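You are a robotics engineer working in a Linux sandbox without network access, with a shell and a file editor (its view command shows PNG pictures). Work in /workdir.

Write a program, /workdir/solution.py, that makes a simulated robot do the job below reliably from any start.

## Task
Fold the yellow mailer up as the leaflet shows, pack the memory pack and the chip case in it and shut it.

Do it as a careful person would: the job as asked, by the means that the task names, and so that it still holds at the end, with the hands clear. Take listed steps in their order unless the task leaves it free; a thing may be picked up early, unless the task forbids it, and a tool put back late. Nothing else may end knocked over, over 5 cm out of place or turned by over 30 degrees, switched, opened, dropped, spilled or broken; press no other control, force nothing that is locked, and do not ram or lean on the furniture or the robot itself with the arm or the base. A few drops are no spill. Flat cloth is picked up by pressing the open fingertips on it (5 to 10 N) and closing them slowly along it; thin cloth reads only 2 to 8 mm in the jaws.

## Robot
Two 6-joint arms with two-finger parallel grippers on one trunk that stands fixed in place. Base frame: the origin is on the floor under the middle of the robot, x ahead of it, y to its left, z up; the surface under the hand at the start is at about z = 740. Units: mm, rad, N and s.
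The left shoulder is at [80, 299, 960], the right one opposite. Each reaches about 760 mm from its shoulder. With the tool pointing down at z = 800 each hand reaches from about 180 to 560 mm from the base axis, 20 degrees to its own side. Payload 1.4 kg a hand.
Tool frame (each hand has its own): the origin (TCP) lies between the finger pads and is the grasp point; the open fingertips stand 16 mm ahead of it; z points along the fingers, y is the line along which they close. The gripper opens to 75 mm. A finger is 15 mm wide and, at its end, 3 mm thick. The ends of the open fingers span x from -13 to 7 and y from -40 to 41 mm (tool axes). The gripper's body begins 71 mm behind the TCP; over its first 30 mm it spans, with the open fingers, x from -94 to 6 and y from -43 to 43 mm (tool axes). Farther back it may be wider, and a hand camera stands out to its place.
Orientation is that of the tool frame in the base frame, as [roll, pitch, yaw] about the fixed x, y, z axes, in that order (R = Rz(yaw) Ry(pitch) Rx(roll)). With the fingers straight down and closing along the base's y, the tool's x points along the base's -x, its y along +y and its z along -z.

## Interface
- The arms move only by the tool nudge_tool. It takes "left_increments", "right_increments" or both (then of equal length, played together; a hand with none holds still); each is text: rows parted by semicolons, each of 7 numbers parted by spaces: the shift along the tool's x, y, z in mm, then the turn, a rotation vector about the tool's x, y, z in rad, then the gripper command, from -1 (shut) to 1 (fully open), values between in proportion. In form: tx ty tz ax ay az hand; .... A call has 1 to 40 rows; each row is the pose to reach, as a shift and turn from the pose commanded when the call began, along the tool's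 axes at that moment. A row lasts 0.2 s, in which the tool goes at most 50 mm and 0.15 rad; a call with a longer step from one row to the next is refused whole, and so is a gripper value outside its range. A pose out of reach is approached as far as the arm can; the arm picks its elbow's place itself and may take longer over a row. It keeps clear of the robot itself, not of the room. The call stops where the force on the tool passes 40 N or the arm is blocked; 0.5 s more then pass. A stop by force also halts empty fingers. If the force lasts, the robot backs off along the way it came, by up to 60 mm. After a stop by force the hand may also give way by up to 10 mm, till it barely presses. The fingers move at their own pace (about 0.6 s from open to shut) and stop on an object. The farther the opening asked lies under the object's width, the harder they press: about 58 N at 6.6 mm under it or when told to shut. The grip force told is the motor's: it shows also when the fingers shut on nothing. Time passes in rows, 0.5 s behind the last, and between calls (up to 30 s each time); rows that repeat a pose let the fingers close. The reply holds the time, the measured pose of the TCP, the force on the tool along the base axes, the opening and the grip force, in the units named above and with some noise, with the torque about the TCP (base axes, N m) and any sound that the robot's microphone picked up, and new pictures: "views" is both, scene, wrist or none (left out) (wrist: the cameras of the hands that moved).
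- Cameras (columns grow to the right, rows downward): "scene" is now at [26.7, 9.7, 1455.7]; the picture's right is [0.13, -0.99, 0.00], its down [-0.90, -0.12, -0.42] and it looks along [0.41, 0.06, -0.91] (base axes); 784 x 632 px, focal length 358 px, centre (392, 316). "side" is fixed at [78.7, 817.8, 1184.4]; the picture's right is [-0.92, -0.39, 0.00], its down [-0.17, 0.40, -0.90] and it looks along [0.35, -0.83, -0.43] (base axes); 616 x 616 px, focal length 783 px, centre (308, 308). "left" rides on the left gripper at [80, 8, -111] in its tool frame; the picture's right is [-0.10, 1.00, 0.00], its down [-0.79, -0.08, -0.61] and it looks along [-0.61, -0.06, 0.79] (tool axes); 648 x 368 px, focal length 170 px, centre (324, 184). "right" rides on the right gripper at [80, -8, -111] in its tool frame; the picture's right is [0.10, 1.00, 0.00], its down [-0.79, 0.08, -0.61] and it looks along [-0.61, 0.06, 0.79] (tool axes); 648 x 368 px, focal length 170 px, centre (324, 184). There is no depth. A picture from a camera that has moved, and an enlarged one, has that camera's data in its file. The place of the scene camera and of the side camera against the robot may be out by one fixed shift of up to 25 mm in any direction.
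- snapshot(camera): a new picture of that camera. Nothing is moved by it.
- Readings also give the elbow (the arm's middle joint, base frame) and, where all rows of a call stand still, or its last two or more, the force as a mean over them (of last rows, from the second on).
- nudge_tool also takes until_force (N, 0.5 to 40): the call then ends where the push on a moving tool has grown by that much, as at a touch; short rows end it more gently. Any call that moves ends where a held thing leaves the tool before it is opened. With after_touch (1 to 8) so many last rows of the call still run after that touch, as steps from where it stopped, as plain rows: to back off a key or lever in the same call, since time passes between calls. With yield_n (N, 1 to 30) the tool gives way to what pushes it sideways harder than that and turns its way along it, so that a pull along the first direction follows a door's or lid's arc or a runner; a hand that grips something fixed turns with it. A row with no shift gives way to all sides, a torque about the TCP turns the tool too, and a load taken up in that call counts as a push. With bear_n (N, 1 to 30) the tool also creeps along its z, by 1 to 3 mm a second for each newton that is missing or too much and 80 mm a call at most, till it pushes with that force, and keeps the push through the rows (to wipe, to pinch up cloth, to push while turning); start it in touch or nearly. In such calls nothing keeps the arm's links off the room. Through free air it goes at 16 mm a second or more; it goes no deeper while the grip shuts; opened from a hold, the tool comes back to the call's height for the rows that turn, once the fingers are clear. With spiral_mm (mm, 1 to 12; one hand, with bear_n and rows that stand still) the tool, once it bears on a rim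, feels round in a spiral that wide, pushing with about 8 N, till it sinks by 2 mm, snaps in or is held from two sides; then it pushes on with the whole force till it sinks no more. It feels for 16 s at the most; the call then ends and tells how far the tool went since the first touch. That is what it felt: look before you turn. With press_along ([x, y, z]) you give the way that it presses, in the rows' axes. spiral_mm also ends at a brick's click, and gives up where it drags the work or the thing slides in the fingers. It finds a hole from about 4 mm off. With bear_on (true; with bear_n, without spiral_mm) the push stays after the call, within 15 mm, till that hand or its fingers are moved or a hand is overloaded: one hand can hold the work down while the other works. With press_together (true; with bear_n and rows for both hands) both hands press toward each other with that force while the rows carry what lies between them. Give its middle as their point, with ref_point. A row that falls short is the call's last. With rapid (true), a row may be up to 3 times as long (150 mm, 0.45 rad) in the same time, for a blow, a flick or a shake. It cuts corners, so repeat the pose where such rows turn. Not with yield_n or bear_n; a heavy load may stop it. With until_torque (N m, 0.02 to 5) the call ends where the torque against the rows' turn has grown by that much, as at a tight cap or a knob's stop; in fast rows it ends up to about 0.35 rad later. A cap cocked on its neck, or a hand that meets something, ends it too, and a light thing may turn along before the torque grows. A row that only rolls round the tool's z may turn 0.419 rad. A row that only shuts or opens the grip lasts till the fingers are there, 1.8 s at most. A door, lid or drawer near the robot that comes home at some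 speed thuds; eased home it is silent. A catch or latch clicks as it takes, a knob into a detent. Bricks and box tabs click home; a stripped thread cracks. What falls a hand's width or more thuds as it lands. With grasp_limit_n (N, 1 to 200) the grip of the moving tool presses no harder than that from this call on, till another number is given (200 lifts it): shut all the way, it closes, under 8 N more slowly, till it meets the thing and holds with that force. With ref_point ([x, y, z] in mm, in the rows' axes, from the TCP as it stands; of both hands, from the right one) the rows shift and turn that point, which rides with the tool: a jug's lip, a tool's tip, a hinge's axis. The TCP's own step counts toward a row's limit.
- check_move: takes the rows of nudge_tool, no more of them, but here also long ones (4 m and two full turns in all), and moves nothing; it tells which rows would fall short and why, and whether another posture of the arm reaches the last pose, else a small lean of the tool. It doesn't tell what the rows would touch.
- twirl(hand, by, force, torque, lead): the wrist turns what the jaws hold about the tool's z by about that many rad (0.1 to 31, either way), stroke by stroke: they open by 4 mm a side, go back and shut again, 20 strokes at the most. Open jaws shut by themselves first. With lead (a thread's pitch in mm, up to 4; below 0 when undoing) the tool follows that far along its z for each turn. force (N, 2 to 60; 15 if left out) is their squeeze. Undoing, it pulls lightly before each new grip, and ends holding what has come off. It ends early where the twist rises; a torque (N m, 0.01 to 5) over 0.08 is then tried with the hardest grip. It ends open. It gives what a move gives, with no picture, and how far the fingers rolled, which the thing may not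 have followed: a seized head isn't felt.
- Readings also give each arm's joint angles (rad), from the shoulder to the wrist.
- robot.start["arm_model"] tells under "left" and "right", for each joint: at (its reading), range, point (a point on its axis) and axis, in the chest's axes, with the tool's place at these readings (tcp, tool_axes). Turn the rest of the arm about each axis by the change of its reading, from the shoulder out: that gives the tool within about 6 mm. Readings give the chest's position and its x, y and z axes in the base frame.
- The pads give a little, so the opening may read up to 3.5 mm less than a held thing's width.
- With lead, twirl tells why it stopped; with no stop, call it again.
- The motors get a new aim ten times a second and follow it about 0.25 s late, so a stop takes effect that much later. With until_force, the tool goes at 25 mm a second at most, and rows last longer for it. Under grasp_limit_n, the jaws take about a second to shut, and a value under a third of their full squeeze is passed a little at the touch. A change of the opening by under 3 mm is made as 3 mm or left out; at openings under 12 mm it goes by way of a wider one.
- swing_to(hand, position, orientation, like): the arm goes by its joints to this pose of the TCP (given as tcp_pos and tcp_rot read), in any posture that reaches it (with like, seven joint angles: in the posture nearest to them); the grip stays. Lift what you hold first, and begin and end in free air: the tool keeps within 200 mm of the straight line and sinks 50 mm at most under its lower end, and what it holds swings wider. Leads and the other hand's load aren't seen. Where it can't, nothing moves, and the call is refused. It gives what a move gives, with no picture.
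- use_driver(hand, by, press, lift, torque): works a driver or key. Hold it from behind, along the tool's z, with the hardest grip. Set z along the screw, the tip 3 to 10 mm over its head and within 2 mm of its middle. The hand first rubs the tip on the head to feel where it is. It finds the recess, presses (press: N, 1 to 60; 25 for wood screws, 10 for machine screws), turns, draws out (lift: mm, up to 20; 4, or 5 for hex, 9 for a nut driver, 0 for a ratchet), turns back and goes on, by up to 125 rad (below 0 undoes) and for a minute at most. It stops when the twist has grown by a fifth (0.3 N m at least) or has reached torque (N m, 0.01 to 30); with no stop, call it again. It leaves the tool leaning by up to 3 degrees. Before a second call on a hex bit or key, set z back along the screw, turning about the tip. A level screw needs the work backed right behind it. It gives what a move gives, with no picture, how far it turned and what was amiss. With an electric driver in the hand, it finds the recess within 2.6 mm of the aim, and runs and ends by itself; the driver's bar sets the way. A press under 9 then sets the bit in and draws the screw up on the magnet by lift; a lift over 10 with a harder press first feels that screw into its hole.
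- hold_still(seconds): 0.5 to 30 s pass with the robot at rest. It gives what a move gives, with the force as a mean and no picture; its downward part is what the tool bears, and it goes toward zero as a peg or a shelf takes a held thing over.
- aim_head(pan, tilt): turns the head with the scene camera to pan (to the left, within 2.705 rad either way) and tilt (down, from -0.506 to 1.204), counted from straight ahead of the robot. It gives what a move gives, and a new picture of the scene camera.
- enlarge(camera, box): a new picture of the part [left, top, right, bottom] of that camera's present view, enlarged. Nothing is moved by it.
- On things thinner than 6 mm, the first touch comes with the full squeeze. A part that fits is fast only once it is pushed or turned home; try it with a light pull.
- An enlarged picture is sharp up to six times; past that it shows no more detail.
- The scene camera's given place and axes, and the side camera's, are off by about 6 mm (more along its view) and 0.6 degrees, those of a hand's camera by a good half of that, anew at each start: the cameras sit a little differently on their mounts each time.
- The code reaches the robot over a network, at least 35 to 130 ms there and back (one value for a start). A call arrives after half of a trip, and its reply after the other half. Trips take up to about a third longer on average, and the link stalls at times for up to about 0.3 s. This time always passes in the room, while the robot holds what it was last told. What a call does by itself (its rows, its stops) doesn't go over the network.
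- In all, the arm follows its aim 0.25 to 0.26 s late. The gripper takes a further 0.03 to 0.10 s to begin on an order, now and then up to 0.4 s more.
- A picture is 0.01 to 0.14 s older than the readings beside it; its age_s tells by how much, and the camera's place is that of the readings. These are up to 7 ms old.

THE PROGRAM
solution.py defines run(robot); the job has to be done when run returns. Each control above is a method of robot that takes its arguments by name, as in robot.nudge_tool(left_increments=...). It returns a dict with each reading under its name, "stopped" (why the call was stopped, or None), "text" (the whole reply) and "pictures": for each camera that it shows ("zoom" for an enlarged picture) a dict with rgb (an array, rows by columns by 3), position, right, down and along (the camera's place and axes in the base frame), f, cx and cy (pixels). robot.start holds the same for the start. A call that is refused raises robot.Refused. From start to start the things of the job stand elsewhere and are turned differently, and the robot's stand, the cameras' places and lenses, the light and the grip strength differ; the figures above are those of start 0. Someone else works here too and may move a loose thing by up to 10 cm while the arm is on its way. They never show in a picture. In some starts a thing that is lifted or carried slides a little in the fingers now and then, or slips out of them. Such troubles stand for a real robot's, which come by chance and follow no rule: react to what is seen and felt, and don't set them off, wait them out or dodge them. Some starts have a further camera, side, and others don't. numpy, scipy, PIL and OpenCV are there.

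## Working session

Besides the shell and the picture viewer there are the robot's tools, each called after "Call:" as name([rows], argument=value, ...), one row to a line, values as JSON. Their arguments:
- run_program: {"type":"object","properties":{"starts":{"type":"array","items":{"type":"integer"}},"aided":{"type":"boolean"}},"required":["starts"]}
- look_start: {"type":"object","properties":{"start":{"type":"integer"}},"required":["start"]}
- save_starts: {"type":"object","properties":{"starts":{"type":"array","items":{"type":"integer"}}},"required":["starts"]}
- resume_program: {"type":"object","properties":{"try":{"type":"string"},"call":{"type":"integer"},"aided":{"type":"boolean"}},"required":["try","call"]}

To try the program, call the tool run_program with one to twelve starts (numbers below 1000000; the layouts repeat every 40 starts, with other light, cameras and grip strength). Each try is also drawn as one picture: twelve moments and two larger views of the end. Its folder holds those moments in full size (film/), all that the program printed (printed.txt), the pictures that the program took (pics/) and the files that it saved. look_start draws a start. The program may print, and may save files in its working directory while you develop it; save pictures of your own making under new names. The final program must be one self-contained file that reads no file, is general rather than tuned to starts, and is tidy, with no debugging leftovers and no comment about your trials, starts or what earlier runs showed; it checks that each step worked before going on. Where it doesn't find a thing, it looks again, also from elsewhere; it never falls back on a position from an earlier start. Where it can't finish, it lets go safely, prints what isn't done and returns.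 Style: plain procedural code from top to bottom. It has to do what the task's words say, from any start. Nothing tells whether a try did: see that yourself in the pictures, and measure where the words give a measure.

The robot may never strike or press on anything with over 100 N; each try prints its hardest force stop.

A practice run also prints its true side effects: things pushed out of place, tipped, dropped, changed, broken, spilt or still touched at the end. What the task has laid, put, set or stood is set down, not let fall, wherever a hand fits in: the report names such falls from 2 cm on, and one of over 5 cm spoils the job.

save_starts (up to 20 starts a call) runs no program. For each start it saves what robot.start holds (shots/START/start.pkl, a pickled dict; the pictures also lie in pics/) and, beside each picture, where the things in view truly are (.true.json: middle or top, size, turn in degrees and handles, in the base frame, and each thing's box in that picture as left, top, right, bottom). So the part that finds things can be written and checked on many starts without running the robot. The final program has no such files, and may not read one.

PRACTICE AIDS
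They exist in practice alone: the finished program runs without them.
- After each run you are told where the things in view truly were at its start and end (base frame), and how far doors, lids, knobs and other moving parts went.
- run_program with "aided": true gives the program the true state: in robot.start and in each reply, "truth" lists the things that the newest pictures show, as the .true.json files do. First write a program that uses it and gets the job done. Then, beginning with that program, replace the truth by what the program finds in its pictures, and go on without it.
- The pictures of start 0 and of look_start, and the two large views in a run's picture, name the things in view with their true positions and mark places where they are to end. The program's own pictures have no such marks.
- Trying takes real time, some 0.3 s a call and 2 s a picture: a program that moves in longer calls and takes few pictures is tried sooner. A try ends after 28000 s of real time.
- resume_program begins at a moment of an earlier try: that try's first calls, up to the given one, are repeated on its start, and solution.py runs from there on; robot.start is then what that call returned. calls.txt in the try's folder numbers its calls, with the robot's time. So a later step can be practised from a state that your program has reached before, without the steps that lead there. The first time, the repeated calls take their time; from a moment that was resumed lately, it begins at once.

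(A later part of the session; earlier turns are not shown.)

Call:
run_program(starts=[6,9,10,12,13,15], aided=true)

```text
start 6: the program ran to its end; ended at 943 s after 389 calls; force stops 0; side effects: none; picture: runs/093_start6/film.png
truly, at the start (base frame, mm): yellow mailer middle [474.0, 45.0, 741.0], turned -85.0 degrees; memory pack middle [464.0, 347.0, 748.0], turned 24.0 degrees; yellow mailer inside top [478.0, 45.0, 743.0], turned -85.0 degrees; chip case middle [543.0, -303.0, 748.0], turned -2.0 degrees; yellow mailer left front ear middle [386.0, 148.0, 741.0], turned to -0.0 degrees (shut 90.0, open 0.0); yellow mailer left wall top middle [462.0, 198.0, 741.0], turned to -0.0 degrees (shut 90.0, open 0.0); yellow mailer left outer wall middle [464.0, 165.0, 741.0], turned to -0.0 degrees (shut 90.0, open 0.0); yellow mailer right front ear middle [403.0, -71.0, 741.0], turned to -0.0 degrees (shut 90.0, open 0.0); yellow mailer left inner wall middle [459.0, 230.0, 741.0], turned to -0.0 degrees (shut 90.0, open 0.0); yellow mailer front wall middle [394.0, 38.0, 741.0], turned to 0.0 degrees (shut 90.0, open 0.0); yellow mailer right wall top middle [486.0, -108.0, 741.0], turned to -0.0 degrees (shut 90.0, open 0.0); yellow mailer right outer wall middle [484.0, -75.0, 741.0], turned to -0.0 degrees (shut 90.0, open 0.0); yellow mailer right inner wall middle [489.0, -140.0, 741.0], turned to -0.0 degrees (shut 90.0, open 0.0); yellow mailer left back ear middle [545.0, 161.0, 741.0], turned to 0.0 degrees (shut 90.0, open 0.0); yellow mailer back wall middle [555.0, 51.0, 741.0], turned to -0.0 degrees (shut 90.0, open 0.0); yellow mailer right back ear middle [562.0, -58.0, 741.0], turned to 0.0 degrees (shut 90.0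, open 0.0)
truly, at the end (base frame, mm): yellow mailer middle [380.0, 2.0, 741.0], turned -90.0 degrees; memory pack middle [388.0, -2.0, 751.0], turned -89.0 degrees; yellow mailer inside top [384.0, 2.0, 743.0], turned -90.0 degrees; chip case middle [385.0, 3.0, 767.0], turned 1.0 degrees; yellow mailer right lid wing middle [425.0, -97.0, 851.0], turned to 22.0 degrees (shut 90.0, open 0.0); yellow mailer left lid wing middle [432.0, 103.0, 851.0], turned to -1.1 degrees (shut 90.0, open 0.0); yellow mailer right wall top middle [380.0, -86.0, 800.0], turned to 91.9 degrees (shut 90.0, open 0.0); yellow mailer left wall top middle [379.0, 90.0, 800.0], turned to 93.1 degrees (shut 90.0, open 0.0); yellow mailer right front ear middle [351.0, -86.0, 770.0], turned to 89.4 degrees (shut 90.0, open 0.0); yellow mailer left front ear middle [350.0, 89.0, 770.0], turned to 89.4 degrees (shut 90.0, open 0.0)
truly, parts that move: yellow mailer left front ear turns from 90 (shut) to 0 (open) degrees: -0 at the start, -20.7 to 158.8 on the way, 89.4 at the end; yellow mailer left wall top turns from 90 (shut) to 0 (open) degrees: -0 at the start, -0 to 94.1 on the way, 93.1 at the end; yellow mailer left outer wall turns from 90 (shut) to 0 (open) degrees: -0 at the start, -0.1 to 90.5 on the way, 89.5 at the end; yellow mailer right front ear turns from 90 (shut) to 0 (open) degrees: -0 at the start, -20.7 to 153.9 on the way, 89.4 at the end; yellow mailer left inner wall turns from 90 (shut) to 0 (open) degrees: -0 at the start, -0 to 108.5 on the way, 86.2 at the end; yellow mailer front wall turns from 90 (shut) to 0 (open) degrees: 0 at the start, -4.2 to 145.9 on the way, 89.6 at the end; yellow mailer right wall top turns from 90 (shut) to 0 (open) degrees: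 -0 at the start, -0.2 to 92.8 on the way, 91.9 at the end; yellow mailer right outer wall turns from 90 (shut) to 0 (open) degrees: -0 at the start, -0.1 to 90.4 on the way, 89.5 at the end
Not done: could not fold the right wing, nor what comes after it: it did not work in 3 tries.
calls 389 clock 942.7 clicks 2

start 9: the program ran to its end; ended at 12 s after 8 calls; force stops 0; side effects: none; picture: runs/093_start9/film.png
truly, at the start (base frame, mm): yellow mailer middle [370.0, 122.0, 741.0], turned -20.0 degrees; memory pack middle [339.0, 468.0, 748.0], turned 114.0 degrees; yellow mailer inside top [371.0, 126.0, 743.0], turned -20.0 degrees; chip case middle [363.0, -183.0, 748.0], turned 24.0 degrees; yellow mailer left front ear middle [240.0, 84.0, 741.0], turned to -0.0 degrees (shut 90.0, open 0.0); yellow mailer front wall middle [343.0, 46.0, 741.0], turned to 0.0 degrees (shut 90.0, open 0.0); yellow mailer left outer wall middle [257.0, 163.0, 741.0], turned to -0.0 degrees (shut 90.0, open 0.0); yellow mailer left wall top middle [226.0, 174.0, 741.0], turned to -0.0 degrees (shut 90.0, open 0.0); yellow mailer left back ear middle [293.0, 234.0, 741.0], turned to 0.0 degrees (shut 90.0, open 0.0); yellow mailer right front ear middle [447.0, 10.0, 741.0], turned to -0.0 degrees (shut 90.0, open 0.0); yellow mailer left lid wing middle [329.0, 307.0, 741.0], turned to 0.0 degrees (shut 90.0, open 0.0); yellow mailer left inner wall middle [196.0, 184.0, 741.0], turned to -0.0 degrees (shut 90.0, open 0.0); yellow mailer back wall middle [397.0, 198.0, 741.0], turned to -0.0 degrees (shut 90.0, open 0.0); yellow mailer lid middle [424.0, 273.0, 741.0], turned to -0.0 degrees (shut 90.0, open 0.0); yellow mailer right outer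 wall middle [484.0, 82.0, 741.0], turned to -0.0 degrees (shut 90.0, open 0.0); yellow mailer tuck flap middle [450.0, 344.0, 741.0], turned to -0.0 degrees (shut 90.0, open 0.0)
truly, at the end (base frame, mm): yellow mailer middle [370.0, 122.0, 741.0], turned -20.0 degrees; memory pack middle [339.0, 468.0, 748.0], turned 114.0 degrees; yellow mailer inside top [371.0, 126.0, 743.0], turned -20.0 degrees; chip case middle [363.0, -183.0, 748.0], turned 24.0 degrees; yellow mailer left lid wing middle [329.0, 307.0, 741.0], turned to 0.0 degrees (shut 90.0, open 0.0); yellow mailer left back ear middle [293.0, 234.0, 741.0], turned to 0.0 degrees (shut 90.0, open 0.0); yellow mailer tuck flap middle [450.0, 344.0, 741.0], turned to -0.0 degrees (shut 90.0, open 0.0); yellow mailer lid middle [424.0, 273.0, 741.0], turned to -0.0 degrees (shut 90.0, open 0.0); yellow mailer left inner wall middle [196.0, 184.0, 741.0], turned to -0.0 degrees (shut 90.0, open 0.0); yellow mailer left wall top middle [226.0, 174.0, 741.0], turned to -0.0 degrees (shut 90.0, open 0.0); yellow mailer left outer wall middle [257.0, 163.0, 741.0], turned to -0.0 degrees (shut 90.0, open 0.0); yellow mailer back wall middle [397.0, 198.0, 741.0], turned to -0.0 degrees (shut 90.0, open 0.0); yellow mailer right lid wing middle [519.0, 239.0, 741.0], turned to 0.0 degrees (shut 90.0, open 0.0); yellow mailer left front ear middle [240.0, 84.0, 741.0], turned to -0.0 degrees (shut 90.0, open 0.0)
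truly, parts that move: yellow mailer left front ear turns from 90 (shut) to 0 (open) degrees: -0 at the start, -0 to -0 on the way, -0 at the end; yellow mailer front wall turns from 90 (shut) to 0 (open) degrees: 0 at the start, 0 to 0 on the way, 0 at the end; yellow mailer left outer wall turns from 90 (shut) to 0 (open) degrees: -0 at the start, -0 to -0 on the way, -0 at the end; yellow mailer left wall top turns from 90 (shut) to 0 (open) degrees: -0 at the start, -0 to -0 on the way, -0 at the end; yellow mailer left back ear turns from 90 (shut) to 0 (open) degrees: 0 at the start, 0 to 0 on the way, 0 at the end; yellow mailer right front ear turns from 90 (shut) to 0 (open) degrees: -0 at the start, -0 to -0 on the way, -0 at the end; yellow mailer left lid wing turns from 90 (shut) to 0 (open) degrees: 0 at the start, 0 to 0 on the way, 0 at the end; yellow mailer left inner wall turns from 90 (shut) to 0 (open) degrees: -0 at the start, -0 to -0 on the way, -0 at the end
Not done: could not find the mailer and calibrate the arms, nor what comes after it: the arms were stopped (stopped in row 3 (right hand): the arm was blocked; the commanded pose is now the measured one).
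calls 8 clock 12.0 clicks 0

start 10: the program ran to its end; ended at 862 s after 353 calls; force stops 0; side effects: none; picture: runs/093_start10/film.png
truly, at the start (base frame, mm): yellow mailer middle [461.0, 134.0, 741.0], turned -105.0 degrees; memory pack middle [483.0, 416.0, 748.0], turned 131.0 degrees; yellow mailer inside top [464.0, 133.0, 743.0], turned -105.0 degrees; chip case middle [545.0, -285.0, 748.0], turned 33.0 degrees; yellow mailer front wall middle [382.0, 155.0, 741.0], turned to 0.0 degrees (shut 90.0, open 0.0); yellow mailer left front ear middle [411.0, 261.0, 741.0], turned to -0.0 degrees (shut 90.0, open 0.0); yellow mailer right front ear middle [356.0, 48.0, 741.0], turned to -0.0 degrees (shut 90.0, open 0.0); yellow mailer left outer wall middle [491.0, 251.0, 741.0], turned to -0.0 degrees (shut 90.0, open 0.0); yellow mailer right outer wall middle [430.0, 18.0, 741.0], turned to -0.0 degrees (shut 90.0, open 0.0); yellow mailer left wall top middle [499.0, 283.0, 741.0], turned to -0.0 degrees (shut 90.0, open 0.0); yellow mailer right wall top middle [422.0, -14.0, 741.0], turned to -0.0 degrees (shut 90.0, open 0.0); yellow mailer left inner wall middle [507.0, 314.0, 741.0], turned to -0.0 degrees (shut 90.0, open 0.0); yellow mailer right inner wall middle [414.0, -45.0, 741.0], turned to -0.0 degrees (shut 90.0, open 0.0); yellow mailer back wall middle [539.0, 114.0, 741.0], turned to -0.0 degrees (shut 90.0, open 0.0); yellow mailer left back ear middle [565.0, 221.0, 741.0], turned to 0.0 degrees (shut 90.0, open 0.0); yellow mailer right back ear middle [510.0, 8.0, 741.0], turned to 0.0 degrees (shut 90.0, open 0.0)
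truly, at the end (base frame, mm): yellow mailer middle [376.0, 0.0, 741.0], turned -90.0 degrees; memory pack middle [483.0, 416.0, 748.0], turned 131.0 degrees; yellow mailer inside top [380.0, 0.0, 743.0], turned -90.0 degrees; chip case middle [402.0, -366.0, 748.0], turned 0.0 degrees; yellow mailer right wall top middle [377.0, -128.0, 791.0], turned to 47.1 degrees (shut 90.0, open 0.0); yellow mailer right inner wall middle [377.0, -100.0, 803.0], turned to 64.0 degrees (shut 90.0, open 0.0); yellow mailer right outer wall middle [377.0, -110.0, 765.0], turned to 51.3 degrees (shut 90.0, open 0.0); yellow mailer right lid wing middle [430.0, -101.0, 851.0], turned to 0.3 degrees (shut 90.0, open 0.0); yellow mailer left lid wing middle [430.0, 101.0, 851.0], turned to 0.2 degrees (shut 90.0, open 0.0); yellow mailer right front ear middle [347.0, -89.0, 770.0], turned to 88.0 degrees (shut 90.0, open 0.0); yellow mailer left wall top middle [376.0, 87.0, 800.0], turned to 94.7 degrees (shut 90.0, open 0.0); yellow mailer left front ear middle [346.0, 87.0, 770.0], turned to 89.4 degrees (shut 90.0, open 0.0)
truly, parts that move: yellow mailer front wall turns from 90 (shut) to 0 (open) degrees: 0 at the start, -4.2 to 147.6 on the way, 88.6 at the end; yellow mailer left front ear turns from 90 (shut) to 0 (open) degrees: -0 at the start, -25.1 to 157.3 on the way, 89.4 at the end; yellow mailer right front ear turns from 90 (shut) to 0 (open) degrees: -0 at the start, -25.1 to 153.7 on the way, 88 at the end; yellow mailer left outer wall turns from 90 (shut) to 0 (open) degrees: -0 at the start, -0.1 to 90.4 on the way, 89.5 at the end; yellow mailer right outer wall turns from 90 (shut) to 0 (open) degrees: -0 at the start, -0.1 to 90.4 on the way, 51.3 at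 the end; yellow mailer left wall top turns from 90 (shut) to 0 (open) degrees: -0 at the start, -0 to 94.9 on the way, 94.7 at the end; yellow mailer right wall top turns from 90 (shut) to 0 (open) degrees: -0 at the start, -0.1 to 93.3 on the way, 47.1 at the end; yellow mailer left inner wall turns from 90 (shut) to 0 (open) degrees: -0 at the start, -0.1 to 109.8 on the way, 84.5 at the end
While trying to roll the right side wall: the wall has sprung open.
While trying to roll the right side wall: the wall has sprung open.
Not done: could not roll the right side wall, nor what comes after it: it did not work in 3 tries.
calls 353 clock 862.3 clicks 1

start 12: the program ran to its end; ended at 993 s after 438 calls; force stops 0; side effects: none; picture: runs/093_start12/film.png
truly, at the start (base frame, mm): yellow mailer middle [407.0, 9.0, 741.0], turned -60.0 degrees; memory pack middle [459.0, 304.0, 748.0], turned -25.0 degrees; yellow mailer inside top [410.0, 11.0, 743.0], turned -60.0 degrees; chip case middle [418.0, -345.0, 748.0], turned 40.0 degrees; yellow mailer left wall top middle [330.0, 142.0, 741.0], turned to -0.0 degrees (shut 90.0, open 0.0); yellow mailer left outer wall middle [347.0, 114.0, 741.0], turned to -0.0 degrees (shut 90.0, open 0.0); yellow mailer left inner wall middle [314.0, 170.0, 741.0], turned to -0.0 degrees (shut 90.0, open 0.0); yellow mailer left front ear middle [283.0, 65.0, 741.0], turned to -0.0 degrees (shut 90.0, open 0.0); yellow mailer left back ear middle [421.0, 144.0, 741.0], turned to 0.0 degrees (shut 90.0, open 0.0); yellow mailer front wall middle [337.0, -31.0, 741.0], turned to 0.0 degrees (shut 90.0, open 0.0); yellow mailer back wall middle [477.0, 50.0, 741.0], turned to -0.0 degrees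 (shut 90.0, open 0.0); yellow mailer left lid wing middle [496.0, 177.0, 741.0], turned to 0.0 degrees (shut 90.0, open 0.0); yellow mailer right front ear middle [393.0, -126.0, 741.0], turned to -0.0 degrees (shut 90.0, open 0.0); yellow mailer lid middle [546.0, 89.0, 741.0], turned to -0.0 degrees (shut 90.0, open 0.0); yellow mailer right outer wall middle [467.0, -95.0, 741.0], turned to -0.0 degrees (shut 90.0, open 0.0); yellow mailer right wall top middle [484.0, -124.0, 741.0], turned to -0.0 degrees (shut 90.0, open 0.0)
truly, at the end (base frame, mm): yellow mailer middle [382.0, 9.0, 741.0], turned -90.0 degrees; memory pack middle [394.0, 3.0, 751.0], turned -90.0 degrees; yellow mailer inside top [386.0, 9.0, 743.0], turned -90.0 degrees; chip case middle [386.0, 9.0, 767.0], turned 2.0 degrees; yellow mailer right wall top middle [381.0, -78.0, 800.0], turned to 93.4 degrees (shut 90.0, open 0.0); yellow mailer right front ear middle [352.0, -78.0, 770.0], turned to 89.4 degrees (shut 90.0, open 0.0); yellow mailer left wall top middle [382.0, 97.0, 800.0], turned to 92.6 degrees (shut 90.0, open 0.0); yellow mailer left front ear middle [353.0, 97.0, 770.0], turned to 89.4 degrees (shut 90.0, open 0.0); yellow mailer right lid wing middle [414.0, -70.0, 851.0], turned to 89.6 degrees (shut 90.0, open 0.0)
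truly, parts that move: yellow mailer left wall top turns from 90 (shut) to 0 (open) degrees: -0 at the start, -0 to 93.7 on the way, 92.6 at the end; yellow mailer left outer wall turns from 90 (shut) to 0 (open) degrees: -0 at the start, -0.1 to 90.5 on the way, 89.5 at the end; yellow mailer left inner wall turns from 90 (shut) to 0 (open) degrees: -0 at the start, -0.1 to 109.5 on the way, 86.7 at the end; yellow mailer left front ear turns from 90 (shut) to 0 (open) degrees: -0 at the start, -28.3 to 158.8 on the way, 89.4 at the end; yellow mailer left back ear turns from 90 (shut) to 0 (open) degrees: 0 at the start, -38.4 to 162.3 on the way, 89.4 at the end; yellow mailer front wall turns from 90 (shut) to 0 (open) degrees: 0 at the start, -4.6 to 149 on the way, 89 at the end; yellow mailer back wall turns from 90 (shut) to 0 (open) degrees: -0 at the start, -0.1 to 151.3 on the way, 89.3 at the end; yellow mailer left lid wing turns from 90 (shut) to 0 (open) degrees: 0 at the start, 0 to 153.3 on the way, 88.7 at the end
While trying to fold the tuck flap: the right hand cannot reach [426. -89. 970.].
While trying to fold the tuck flap: the right hand cannot reach [426. -90. 970.].
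While trying to fold the tuck flap: the right hand cannot reach [426. -90. 970.].
Not done: could not fold the tuck flap, nor what comes after it: it did not work in 3 tries.
calls 438 clock 993.4 clicks 2

start 13: the program ran to its end; ended at 1005 s after 419 calls; force stops 0; side effects: none; picture: runs/093_start13/film.png
truly, at the start (base frame, mm): yellow mailer middle [433.0, -126.0, 741.0], turned -94.0 degrees; memory pack middle [420.0, 244.0, 748.0], turned 52.0 degrees; yellow mailer inside top [437.0, -127.0, 743.0], turned -94.0 degrees; chip case middle [498.0, -434.0, 748.0], turned -22.0 degrees; yellow mailer right front ear middle [345.0, -230.0, 741.0], turned to -0.0 degrees (shut 90.0, open 0.0); yellow mailer front wall middle [352.0, -121.0, 741.0], turned to 0.0 degrees (shut 90.0, open 0.0); yellow mailer right outer wall middle [424.0, -246.0, 741.0], turned to -0.0 degrees (shut 90.0, open 0.0); yellow mailer right wall top middle [422.0, -279.0, 741.0], turned to -0.0 degrees (shut 90.0, open 0.0); yellow mailer left front ear middle [361.0, -11.0, 741.0], turned to -0.0 degrees (shut 90.0, open 0.0); yellow mailer right inner wall middle [419.0, -311.0, 741.0], turned to -0.0 degrees (shut 90.0, open 0.0); yellow mailer left outer wall middle [441.0, -6.0, 741.0], turned to -0.0 degrees (shut 90.0, open 0.0); yellow mailer right back ear middle [504.0, -242.0, 741.0], turned to 0.0 degrees (shut 90.0, open 0.0); yellow mailer back wall middle [514.0, -132.0, 741.0], turned to -0.0 degrees (shut 90.0, open 0.0); yellow mailer left wall top middle [444.0, 27.0, 741.0], turned to -0.0 degrees (shut 90.0, open 0.0); yellow mailer left back ear middle [520.0, -22.0, 741.0], turned to 0.0 degrees (shut 90.0, open 0.0);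 yellow mailer left inner wall middle [446.0, 59.0, 741.0], turned to -0.0 degrees (shut 90.0, open 0.0)
truly, at the end (base frame, mm): yellow mailer middle [380.0, 2.0, 741.0], turned -90.0 degrees; memory pack middle [386.0, -3.0, 751.0], turned -91.0 degrees; yellow mailer inside top [384.0, 2.0, 743.0], turned -90.0 degrees; chip case middle [384.0, 3.0, 767.0], turned 1.0 degrees; yellow mailer right lid wing middle [422.0, -96.0, 851.0], turned to 30.8 degrees (shut 90.0, open 0.0); yellow mailer left lid wing middle [432.0, 103.0, 851.0], turned to -1.0 degrees (shut 90.0, open 0.0); yellow mailer left wall top middle [379.0, 89.0, 800.0], turned to 93.3 degrees (shut 90.0, open 0.0); yellow mailer right wall top middle [380.0, -86.0, 800.0], turned to 92.4 degrees (shut 90.0, open 0.0); yellow mailer left front ear middle [350.0, 89.0, 770.0], turned to 89.4 degrees (shut 90.0, open 0.0); yellow mailer right front ear middle [351.0, -86.0, 770.0], turned to 89.4 degrees (shut 90.0, open 0.0)
truly, parts that move: yellow mailer right front ear turns from 90 (shut) to 0 (open) degrees: -0 at the start, -23.8 to 155.7 on the way, 89.4 at the end; yellow mailer front wall turns from 90 (shut) to 0 (open) degrees: 0 at the start, -4.2 to 147.1 on the way, 89.6 at the end; yellow mailer right outer wall turns from 90 (shut) to 0 (open) degrees: -0 at the start, -1.3 to 90.4 on the way, 89.5 at the end; yellow mailer right wall top turns from 90 (shut) to 0 (open) degrees: -0 at the start, -0.4 to 93.5 on the way, 92.4 at the end; yellow mailer left front ear turns from 90 (shut) to 0 (open) degrees: -0 at the start, -23.8 to 156.7 on the way, 89.4 at the end; yellow mailer right inner wall turns from 90 (shut) to 0 (open) degrees: -0 at the start, -0 to 110.4 on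 the way, 86.9 at the end; yellow mailer left outer wall turns from 90 (shut) to 0 (open) degrees: -0 at the start, -0.1 to 90.5 on the way, 89.5 at the end; yellow mailer right back ear turns from 90 (shut) to 0 (open) degrees: 0 at the start, -35.5 to 155.9 on the way, 89.4 at the end
Not done: could not fold the right wing, nor what comes after it: it did not work in 3 tries.
calls 419 clock 1005.2 clicks 2

start 15: the program ran to its end; ended at 995 s after 434 calls; force stops 0; side effects: none; picture: runs/093_start15/film.png
truly, at the start (base frame, mm): yellow mailer middle [303.0, -55.0, 741.0], turned -108.0 degrees; memory pack middle [362.0, 272.0, 748.0], turned -43.0 degrees; yellow mailer inside top [307.0, -56.0, 743.0], turned -108.0 degrees; chip case middle [440.0, -395.0, 748.0], turned 1.0 degrees; yellow mailer left front ear middle [263.0, 74.0, 741.0], turned to -0.0 degrees (shut 90.0, open 0.0); yellow mailer right back ear middle [344.0, -185.0, 741.0], turned to 0.0 degrees (shut 90.0, open 0.0); yellow mailer left outer wall middle [342.0, 59.0, 741.0], turned to -0.0 degrees (shut 90.0, open 0.0); yellow mailer right wall top middle [255.0, -201.0, 741.0], turned to -0.0 degrees (shut 90.0, open 0.0); yellow mailer right outer wall middle [265.0, -169.0, 741.0], turned to -0.0 degrees (shut 90.0, open 0.0); yellow mailer left wall top middle [352.0, 90.0, 741.0], turned to -0.0 degrees (shut 90.0, open 0.0); yellow mailer right inner wall middle [245.0, -231.0, 741.0], turned to -0.0 degrees (shut 90.0, open 0.0); yellow mailer front wall middle [227.0, -30.0, 741.0], turned to 0.0 degrees (shut 90.0, open 0.0); yellow mailer right lid wing middle [424.0, -202.0, 741.0], turned to 0.0 degrees (shut 90.0, open 0.0); yellow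 mailer left inner wall middle [362.0, 121.0, 741.0], turned to -0.0 degrees (shut 90.0, open 0.0); yellow mailer back wall middle [380.0, -81.0, 741.0], turned to -0.0 degrees (shut 90.0, open 0.0); yellow mailer left back ear middle [414.0, 24.0, 741.0], turned to 0.0 degrees (shut 90.0, open 0.0)
truly, at the end (base frame, mm): yellow mailer middle [379.0, -1.0, 741.0], turned -90.0 degrees; memory pack middle [388.0, -3.0, 751.0], turned -92.0 degrees; yellow mailer inside top [383.0, -1.0, 743.0], turned -90.0 degrees; chip case middle [383.0, -3.0, 767.0], turned 1.0 degrees; yellow mailer left lid wing middle [431.0, 100.0, 851.0], turned to 0.2 degrees (shut 90.0, open 0.0); yellow mailer right lid wing middle [422.0, -100.0, 851.0], turned to 25.0 degrees (shut 90.0, open 0.0); yellow mailer left wall top middle [379.0, 87.0, 800.0], turned to 92.2 degrees (shut 90.0, open 0.0); yellow mailer left front ear middle [349.0, 87.0, 770.0], turned to 89.4 degrees (shut 90.0, open 0.0); yellow mailer right wall top middle [379.0, -88.0, 800.0], turned to 93.1 degrees (shut 90.0, open 0.0); yellow mailer right front ear middle [349.0, -88.0, 770.0], turned to 89.4 degrees (shut 90.0, open 0.0); yellow mailer left outer wall middle [379.0, 90.0, 771.0], turned to 89.5 degrees (shut 90.0, open 0.0)
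truly, parts that move: yellow mailer left front ear turns from 90 (shut) to 0 (open) degrees: -0 at the start, -20.2 to 158 on the way, 89.4 at the end; yellow mailer right back ear turns from 90 (shut) to 0 (open) degrees: 0 at the start, -36.4 to 158 on the way, 89.4 at the end; yellow mailer left outer wall turns from 90 (shut) to 0 (open) degrees: -0 at the start, -0.3 to 90.4 on the way, 89.5 at the end; yellow mailer right wall top turns from 90 (shut) to 0 (open) degrees: -0 at the start, -0.2 to 94.3 on the way, 93.1 at the end; yellow mailer right outer wall turns from 90 (shut) to 0 (open) degrees: -0 at the start, -0.1 to 90.4 on the way, 89.5 at the end; yellow mailer left wall top turns from 90 (shut) to 0 (open) degrees: -0 at the start, -0.2 to 93.3 on the way, 92.2 at the end; yellow mailer right inner wall turns from 90 (shut) to 0 (open) degrees: -0 at the start, -0 to 110.9 on the way, 86.2 at the end; yellow mailer front wall turns from 90 (shut) to 0 (open) degrees: 0 at the start, -4.6 to 145.7 on the way, 89.1 at the end
Not done: could not fold the right wing, nor what comes after it: it did not work in 3 tries.
calls 434 clock 994.8 clicks 2
```

```bash
cd /workdir && ls && wc -l src/*.py t/*.py && cat src/a_base.py
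```

```text
__pycache__
dev
pics
runs
shots
solution.py
src
start0
t
  338 src/a_base.py
  131 src/b_model.py
  103 src/c_vision.py
  207 src/d_look.py
   89 src/e_cal.py
  532 src/f_steps.py
  117 src/g_run.py
  107 t/dry.py
  125 t/hook.py
   27 t/it.py
   15 t/lg.py
   40 t/lk.py
    6 t/tr.py
   17 t/vis.py
   22 t/watch.py
 1876 total
"""Fold the yellow mailer, pack the memory pack and the chip case in it and shut it."""

import re
from collections import namedtuple

import cv2
import numpy as np
from scipy.ndimage import map_coordinates
from scipy.optimize import least_squares
from scipy.spatial.transform import Rotation

HANDS = ("left", "right")
OTHER = dict(left="right", right="left")
SIDE = dict(left=-1, right=1)
TABLE_Z = 740.0
CARD = 2.8
# Per item: its size, the mix of log colours by which it stands out and the least contrast that this has to give;
# the hand that takes it, that hand's lean and its place along the item; its place, turn and tilt in the mailer.
ITEMS = {
    "memory pack": dict(size=(120, 36, 16), tint=(1, -1.5, 0.5), contrast=0.035,
                        hand="left", lean=15, along=5, place=(0, 7, 1.4), turn=180, tilt=16),
    "chip case": dict(size=(72, 48, 17), tint=(-1, 0, 0), contrast=0.2,
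                      hand="right", lean=30, along=10, place=(0, 6, 17.4), turn=-90, tilt=0)}

arms = {}    # per hand: kinematics, calibration and the state of its command
world = {}   # the robot, the scene camera and what is known of the mailer


class Trouble(Exception):
    """A step did not go as planned."""


# ---------------------------------------------------------------- geometry

def unit(v):
    return np.asarray(v, float) / np.linalg.norm(v)


def pose(position, rotation=np.eye(3)):
    T = np.eye(4)
    T[:3, :3] = rotation
    T[:3, 3] = position
    return T


def spin(rotation_vector):
    return cv2.Rodrigues(np.asarray(rotation_vector, float))[0]


def rotvec(rotation):
    return Rotation.from_matrix(rotation).as_rotvec()


def twist(x):
    return pose(x[:3], spin(x[3:6]))


def about(point, axis, angle):
    R = spin(np.asarray(axis, float) * angle)
    return pose(point - R @ point, R)


def flat_pose(x, y, yaw, height=CARD / 2):
    return twist([x, y, TABLE_Z + height, 0, 0, np.radians(yaw)])


def yaw_of(T):
    return np.degrees(np.arctan2(T[1, 0], T[0, 0]))


def inverse(T):
    return pose(-T[:3, :3].T @ T[:3, 3], T[:3, :3].T)


def carry(T, points):
    return np.asarray(points, float) @ T[:3, :3].T + T[:3, 3]


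def difference(A, B):
    """The shift and turn that lead from B to A."""
    return np.r_[A[:3, 3] - B[:3, 3], rotvec(A[:3, :3] @ B[:3, :3].T)]


def close(A, B, distance, degrees):
    d = difference(A, B)
    return np.linalg.norm(d[:3]) < distance and np.linalg.norm(d[3:]) < np.radians(degrees)


def blend(A, B, t):
    d = difference(B, A) * t
    return pose(A[:3, 3] + d[:3], spin(d[3:]) @ A[:3, :3])


# ---------------------------------------------------------------- arms
# A hand's pose is that of the end of its fingertips, with the tool's axes.
# A stance is such a pose, the push to give there (force and moment) and the opening of the jaws.

Stance = namedtuple("Stance", "pose push jaws")

JOINTS = [0, 1, 3, 4, 5, 6]
TIP = pose([0.5, 0, 16])
USUAL_POSTURE = np.array([0.3, 0.6, 1.5, 0.8, 1.57, 0.0])
NO_PUSH = np.zeros(6)
OPEN = 75.0
# A joint moves only while its command leads it by its friction, and gives under load like a spring.
FRICTION = np.array([7.0, 16.5, 16.0, 15.0, 14.5, 14.0]) / 1000
FRICTION_AT_REACH = np.array([0.0, 15.0, 0.0, 0.0, 0.0, 0.0]) / 1000
SAG = np.array([0.0, -3.2, -3.2, -0.6, -1.0, 0.5]) / 1000
STIFFNESS = np.array([80.0, 80.0, 80.0, 10.0, 10.0, 10.0]) * 1000
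MOST_TRIM = np.array([0.04, 0.04, 0.04, 0.12, 0.12, 0.05])


def joint_chain(arm, q):
    """The TCP's pose at these joint angles, and its Jacobian."""
    T = np.eye(4)
    axes, points = [], []
    for axis, point, angle in zip(arm["axes"], arm["points"], q - arm["at"]):
        axes.append(T[:3, :3] @ axis)
        points.append(carry(T, point))
        T = T @ about(point, axis, angle)
    T = T @ arm["tcp"]
    return T, np.vstack([np.cross(axes, T[:3, 3] - points).T, np.transpose(axes)])


def solve_chain(arm, T, q):
    """Joint angles near q that put the TCP at T, or None."""
    weight = np.array([1, 1, 1, 300, 300, 300])
    for _ in range(60):
        now, jacobian = joint_chain(arm, q)
        error = difference(T, now) * weight
        if np.abs(error).max() < 0.02:
            return q
        jacobian = jacobian * weight[:, None]
        step = np.linalg.solve(jacobian.T @ jacobian + 4 * np.eye(6), jacobian.T @ error)
        q = q + step * min(1, 0.3 / np.abs(step).max())
    return None


def tip_at(arm, q):
    """Where the fingertips truly are at these joint readings."""
    return arm["base"] @ joint_chain(arm, q + arm["offsets"])[0] @ TIP


def joints_for(arm, T, q=USUAL_POSTURE):
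    """The joint readings near q at which the fingertips truly are at T, or None out of reach."""
    q = solve_chain(arm, inverse(arm["base"]) @ T @ inverse(TIP), q + arm["offsets"])
    if q is None:
        return None
    q = q - arm["offsets"]
    if np.any(q < arm["range"][:, 0] + 0.04) or np.any(q > arm["range"][:, 1] - 0.04) or q[2] < 0.3:
        return None
    return q


def tip(hand):
    return tip_at(arms[hand], arms[hand]["q"])


def aim(hand):
    """The stance that the hand was last sent to, without its push."""
    return Stance(tip_at(arms[hand], arms[hand]["goal"]), NO_PUSH, arms[hand]["jaws"])


def take_readings(reply):
    for hand, arm in arms.items():
        read = pose(reply[hand + "_tcp_pos"], Rotation.from_euler("xyz", reply[hand + "_tcp_rot"]).as_matrix())
        rough = np.array(reply[hand + "_joint angles"])[JOINTS]
        q = solve_chain(arm, read, rough)
        arm.update(q=rough if q is None else q, gap=reply[hand + "_finger_gap"])
    world["clicks"] += len(re.findall(r"heard:.*click", reply["text"]))
    return reply


def relax(*hands):
    """Take the place where a hand has got to as its goal."""
    for hand in hands:
        arms[hand].update(goal=arms[hand]["q"], slack=np.zeros(6), trim=np.zeros(6))


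def set_up_arms(robot):
    start = robot.start
    world.update(robot=robot, clicks=0, packed={})
    chest = pose(start["chest position"], Rotation.from_matrix(np.transpose(start["chest axes"])).as_matrix())
    for hand, side in SIDE.items():
        model = start["arm_model"][hand]
        camera_axes = [[0.098 * side, -0.787, -0.609], [0.995, 0.077 * side, 0.06 * side], [0, -0.612, 0.791]]
        bracket = inverse(TIP) @ pose([80.4, -7.8 * side, -111], Rotation.from_matrix(camera_axes).as_matrix())
        arms[hand] = dict(
            axes=np.array([chest[:3, :3] @ unit(model["axis"][j]) for j in JOINTS]),
            points=carry(chest, model["point"])[JOINTS],
            at=np.array(model["at"])[JOINTS],
            range=np.array(model["range"])[JOINTS],
            tcp=chest @ pose(model["tcp"], Rotation.from_matrix(np.transpose(model["tool_axes"])).as_matrix()),
            bracket=bracket, mount=bracket, base=np.eye(4), offsets=np.zeros(6), sightings=[], touches=[],
            push=NO_PUSH, jaws=OPEN)
    take_readings(start)
    relax(*HANDS)
    for arm in arms.values():
        arm["command"] = np.r_[arm["q"], 1]


def commanded_step(hand, start, end):
    return inverse(joint_chain(arms[hand], start[:6])[0]) @ joint_chain(arms[hand], end[:6])[0]


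def in_short_steps(rows):
    """These rows (per hand, six joint angles and the gripper command), with more put in where steps are long."""
    last, short = {hand: arms[hand]["command"] for hand in rows[0]}, []
    for row in rows:
        steps = [commanded_step(hand, last[hand], row[hand]) for hand in row]
        size = max(max(np.linalg.norm(T[:3, 3]) / 46, np.linalg.norm(rotvec(T[:3, :3])) / 0.14) for T in steps)
        parts = int(size) + 1
        for k in range(1, parts + 1):
            short.append({hand: last[hand] + (row[hand] - last[hand]) * k / parts for hand in row})
        last = row
    return short


def send(rows, options):
    """Send rows to the robot in as few calls as it takes."""
    while rows:
        rows = in_short_steps(rows)
        texts, taken = {hand: [] for hand in rows[0]}, 0
        for row in rows[:40]:
            moves = {hand: commanded_step(hand, arms[hand]["command"], row[hand]) for hand in row}
            if any(np.linalg.norm(rotvec(T[:3, :3])) > 2.4 for T in moves.values()):
                break
            for hand, T in moves.items():
                texts[hand].append(" ".join("%.5f" % x for x in (*T[:3, 3], *rotvec(T[:3, :3]), row[hand][6])))
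            taken += 1
        increments = {hand + "_increments": ";".join(text) for hand, text in texts.items()}
        reply = take_readings(world["robot"].nudge_tool(**increments, **options))
        if not reply["stopped"] and "out of reach" not in reply["text"]:
            for hand, command in rows[taken - 1].items():
                arms[hand]["command"] = command
            rows = rows[taken:]
            continue
        # A stop sets the command of both arms back to where they are.
        standing = {hand: arm["command"] for hand, arm in arms.items()}
        let_go = re.search(r"row (\d+).*held thing left", reply["text"])
        done = min(int(let_go[1]) if let_go else 0, len(rows) - 1)
        for hand, arm in arms.items():
            arm["command"] = np.r_[arm["q"], rows[done].get(hand, standing[hand])[6]]
        if not let_go:
            relax(*HANDS)
            for arm in arms.values():
                arm["push"] = NO_PUSH
            raise Trouble("the arms were stopped (%s)" % (reply["stopped"] or "out of reach"))
        rows = [{**standing, **row} for row in rows[done:]]


def play(paths, repeats=1, **options):
    """Run joint paths (per hand, one entry a row), leading each joint by its friction and by the push wanted."""
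    rows = [{} for _ in range(max(len(path) for path in paths.values()) + repeats)]
    for hand, path in paths.items():
        arm = arms[hand]
        for row, (q, push, jaws) in zip(rows, path + [path[-1]] * len(rows)):
            arm.update(slack=np.clip(arm["slack"] + (q - arm["goal"]) / 0.002, -1, 1), goal=q, push=push, jaws=jaws)
            T, jacobian = joint_chain(arm, q + arm["offsets"])
            torque = jacobian.T @ np.r_[push[:3], push[3:] + np.cross(T[:3, :3] @ TIP[:3, 3], push[:3])]
            friction = (FRICTION + FRICTION_AT_REACH * np.sin(q[1])) * arm["slack"]
            row[hand] = np.r_[q + SAG + arm["trim"] + friction + torque / STIFFNESS, 2 * jaws / OPEN - 1]
    send(rows, options)


def reachable_joints(hand, T, q=USUAL_POSTURE):
    q = joints_for(arms[hand], T, q)
    if q is None:
        raise Trouble("the %s hand cannot reach %s" % (hand, np.round(T[:3, 3])))
    return q


def straight(hand, way, speed):
    """The joint path that takes a hand straight through these stances at this speed (mm/s)."""
    q, path = arms[hand]["goal"], []
    last = aim(hand)._replace(push=arms[hand]["push"])
    for step in way:
        d, more_push = difference(step.pose, last.pose), step.push - last.push
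        length = max(np.linalg.norm(d[:3]), 150 * np.linalg.norm(d[3:]), 2 * np.linalg.norm(more_push[:3]))
        count = int(length / (0.2 * speed)) + 1
        for t in np.arange(1, count + 1) / count:
            q = reachable_joints(hand, blend(last.pose, step.pose, t), q)
            path.append((q, last.push + more_push * t, last.jaws + (step.jaws - last.jaws) * t))
        last = step
    return path


def move(ways, speed=120):
    """Move one hand or both, each through its list of stances."""
    play({hand: straight(hand, way, speed) for hand, way in ways.items()})


def go(hand, way, speed=120):
    move({hand: way}, speed)


def swing(stances):
    """Move one hand or both to a stance by the joints; for free air only."""
    paths = {}
    for hand, target in stances.items():
        start, end = arms[hand]["goal"], reachable_joints(hand, target.pose)
        count = int(np.max(np.abs(end - start) / [0.09, 0.09, 0.11, 0.13, 0.13, 0.13])) + 2
        paths[hand] = [(q, NO_PUSH, target.jaws) for q in np.linspace(start, end, count + 1)[1:]]
    play(paths)


def follow(ways, speed=60):
    """Go through stances one by one, making up for what the load holds a hand back."""
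    for steps in zip(*ways.values()):
        move({hand: [step] for hand, step in zip(ways, steps)}, speed)
        for hand in ways:
            arm = arms[hand]
            arm["trim"] = np.clip(arm["trim"] + 0.7 * (arm["goal"] - arm["q"]), -MOST_TRIM, MOST_TRIM)


def drop_trim(hand):
    arms[hand]["trim"] = np.zeros(6)


def settle(hand):
    """Bring a hand that is in free air exactly to where it was sent."""
    arm = arms[hand]
    for _ in range(4):
        if close(aim(hand).pose, tip(hand), 0.8, 5):
            return
        error = arm["goal"] - arm["q"]
        back = (error * arm["slack"] < 0.001) & (np.abs(error) > 0.0015)
        arm["trim"] = np.where(back, 0.5 * error, arm["trim"] + error)
        arm["slack"] = np.where(back, 0.85 * np.sign(error), arm["slack"])
        play({hand: [(arm["goal"], NO_PUSH, arm["jaws"])]})


def grip(hand, jaws, force=200):
    play({hand: [(arms[hand]["goal"], arms[hand]["push"], jaws)]}, repeats=3, grasp_limit_n=force)


def wait(seconds):
    take_readings(world["robot"].hold_still(seconds=seconds))
```

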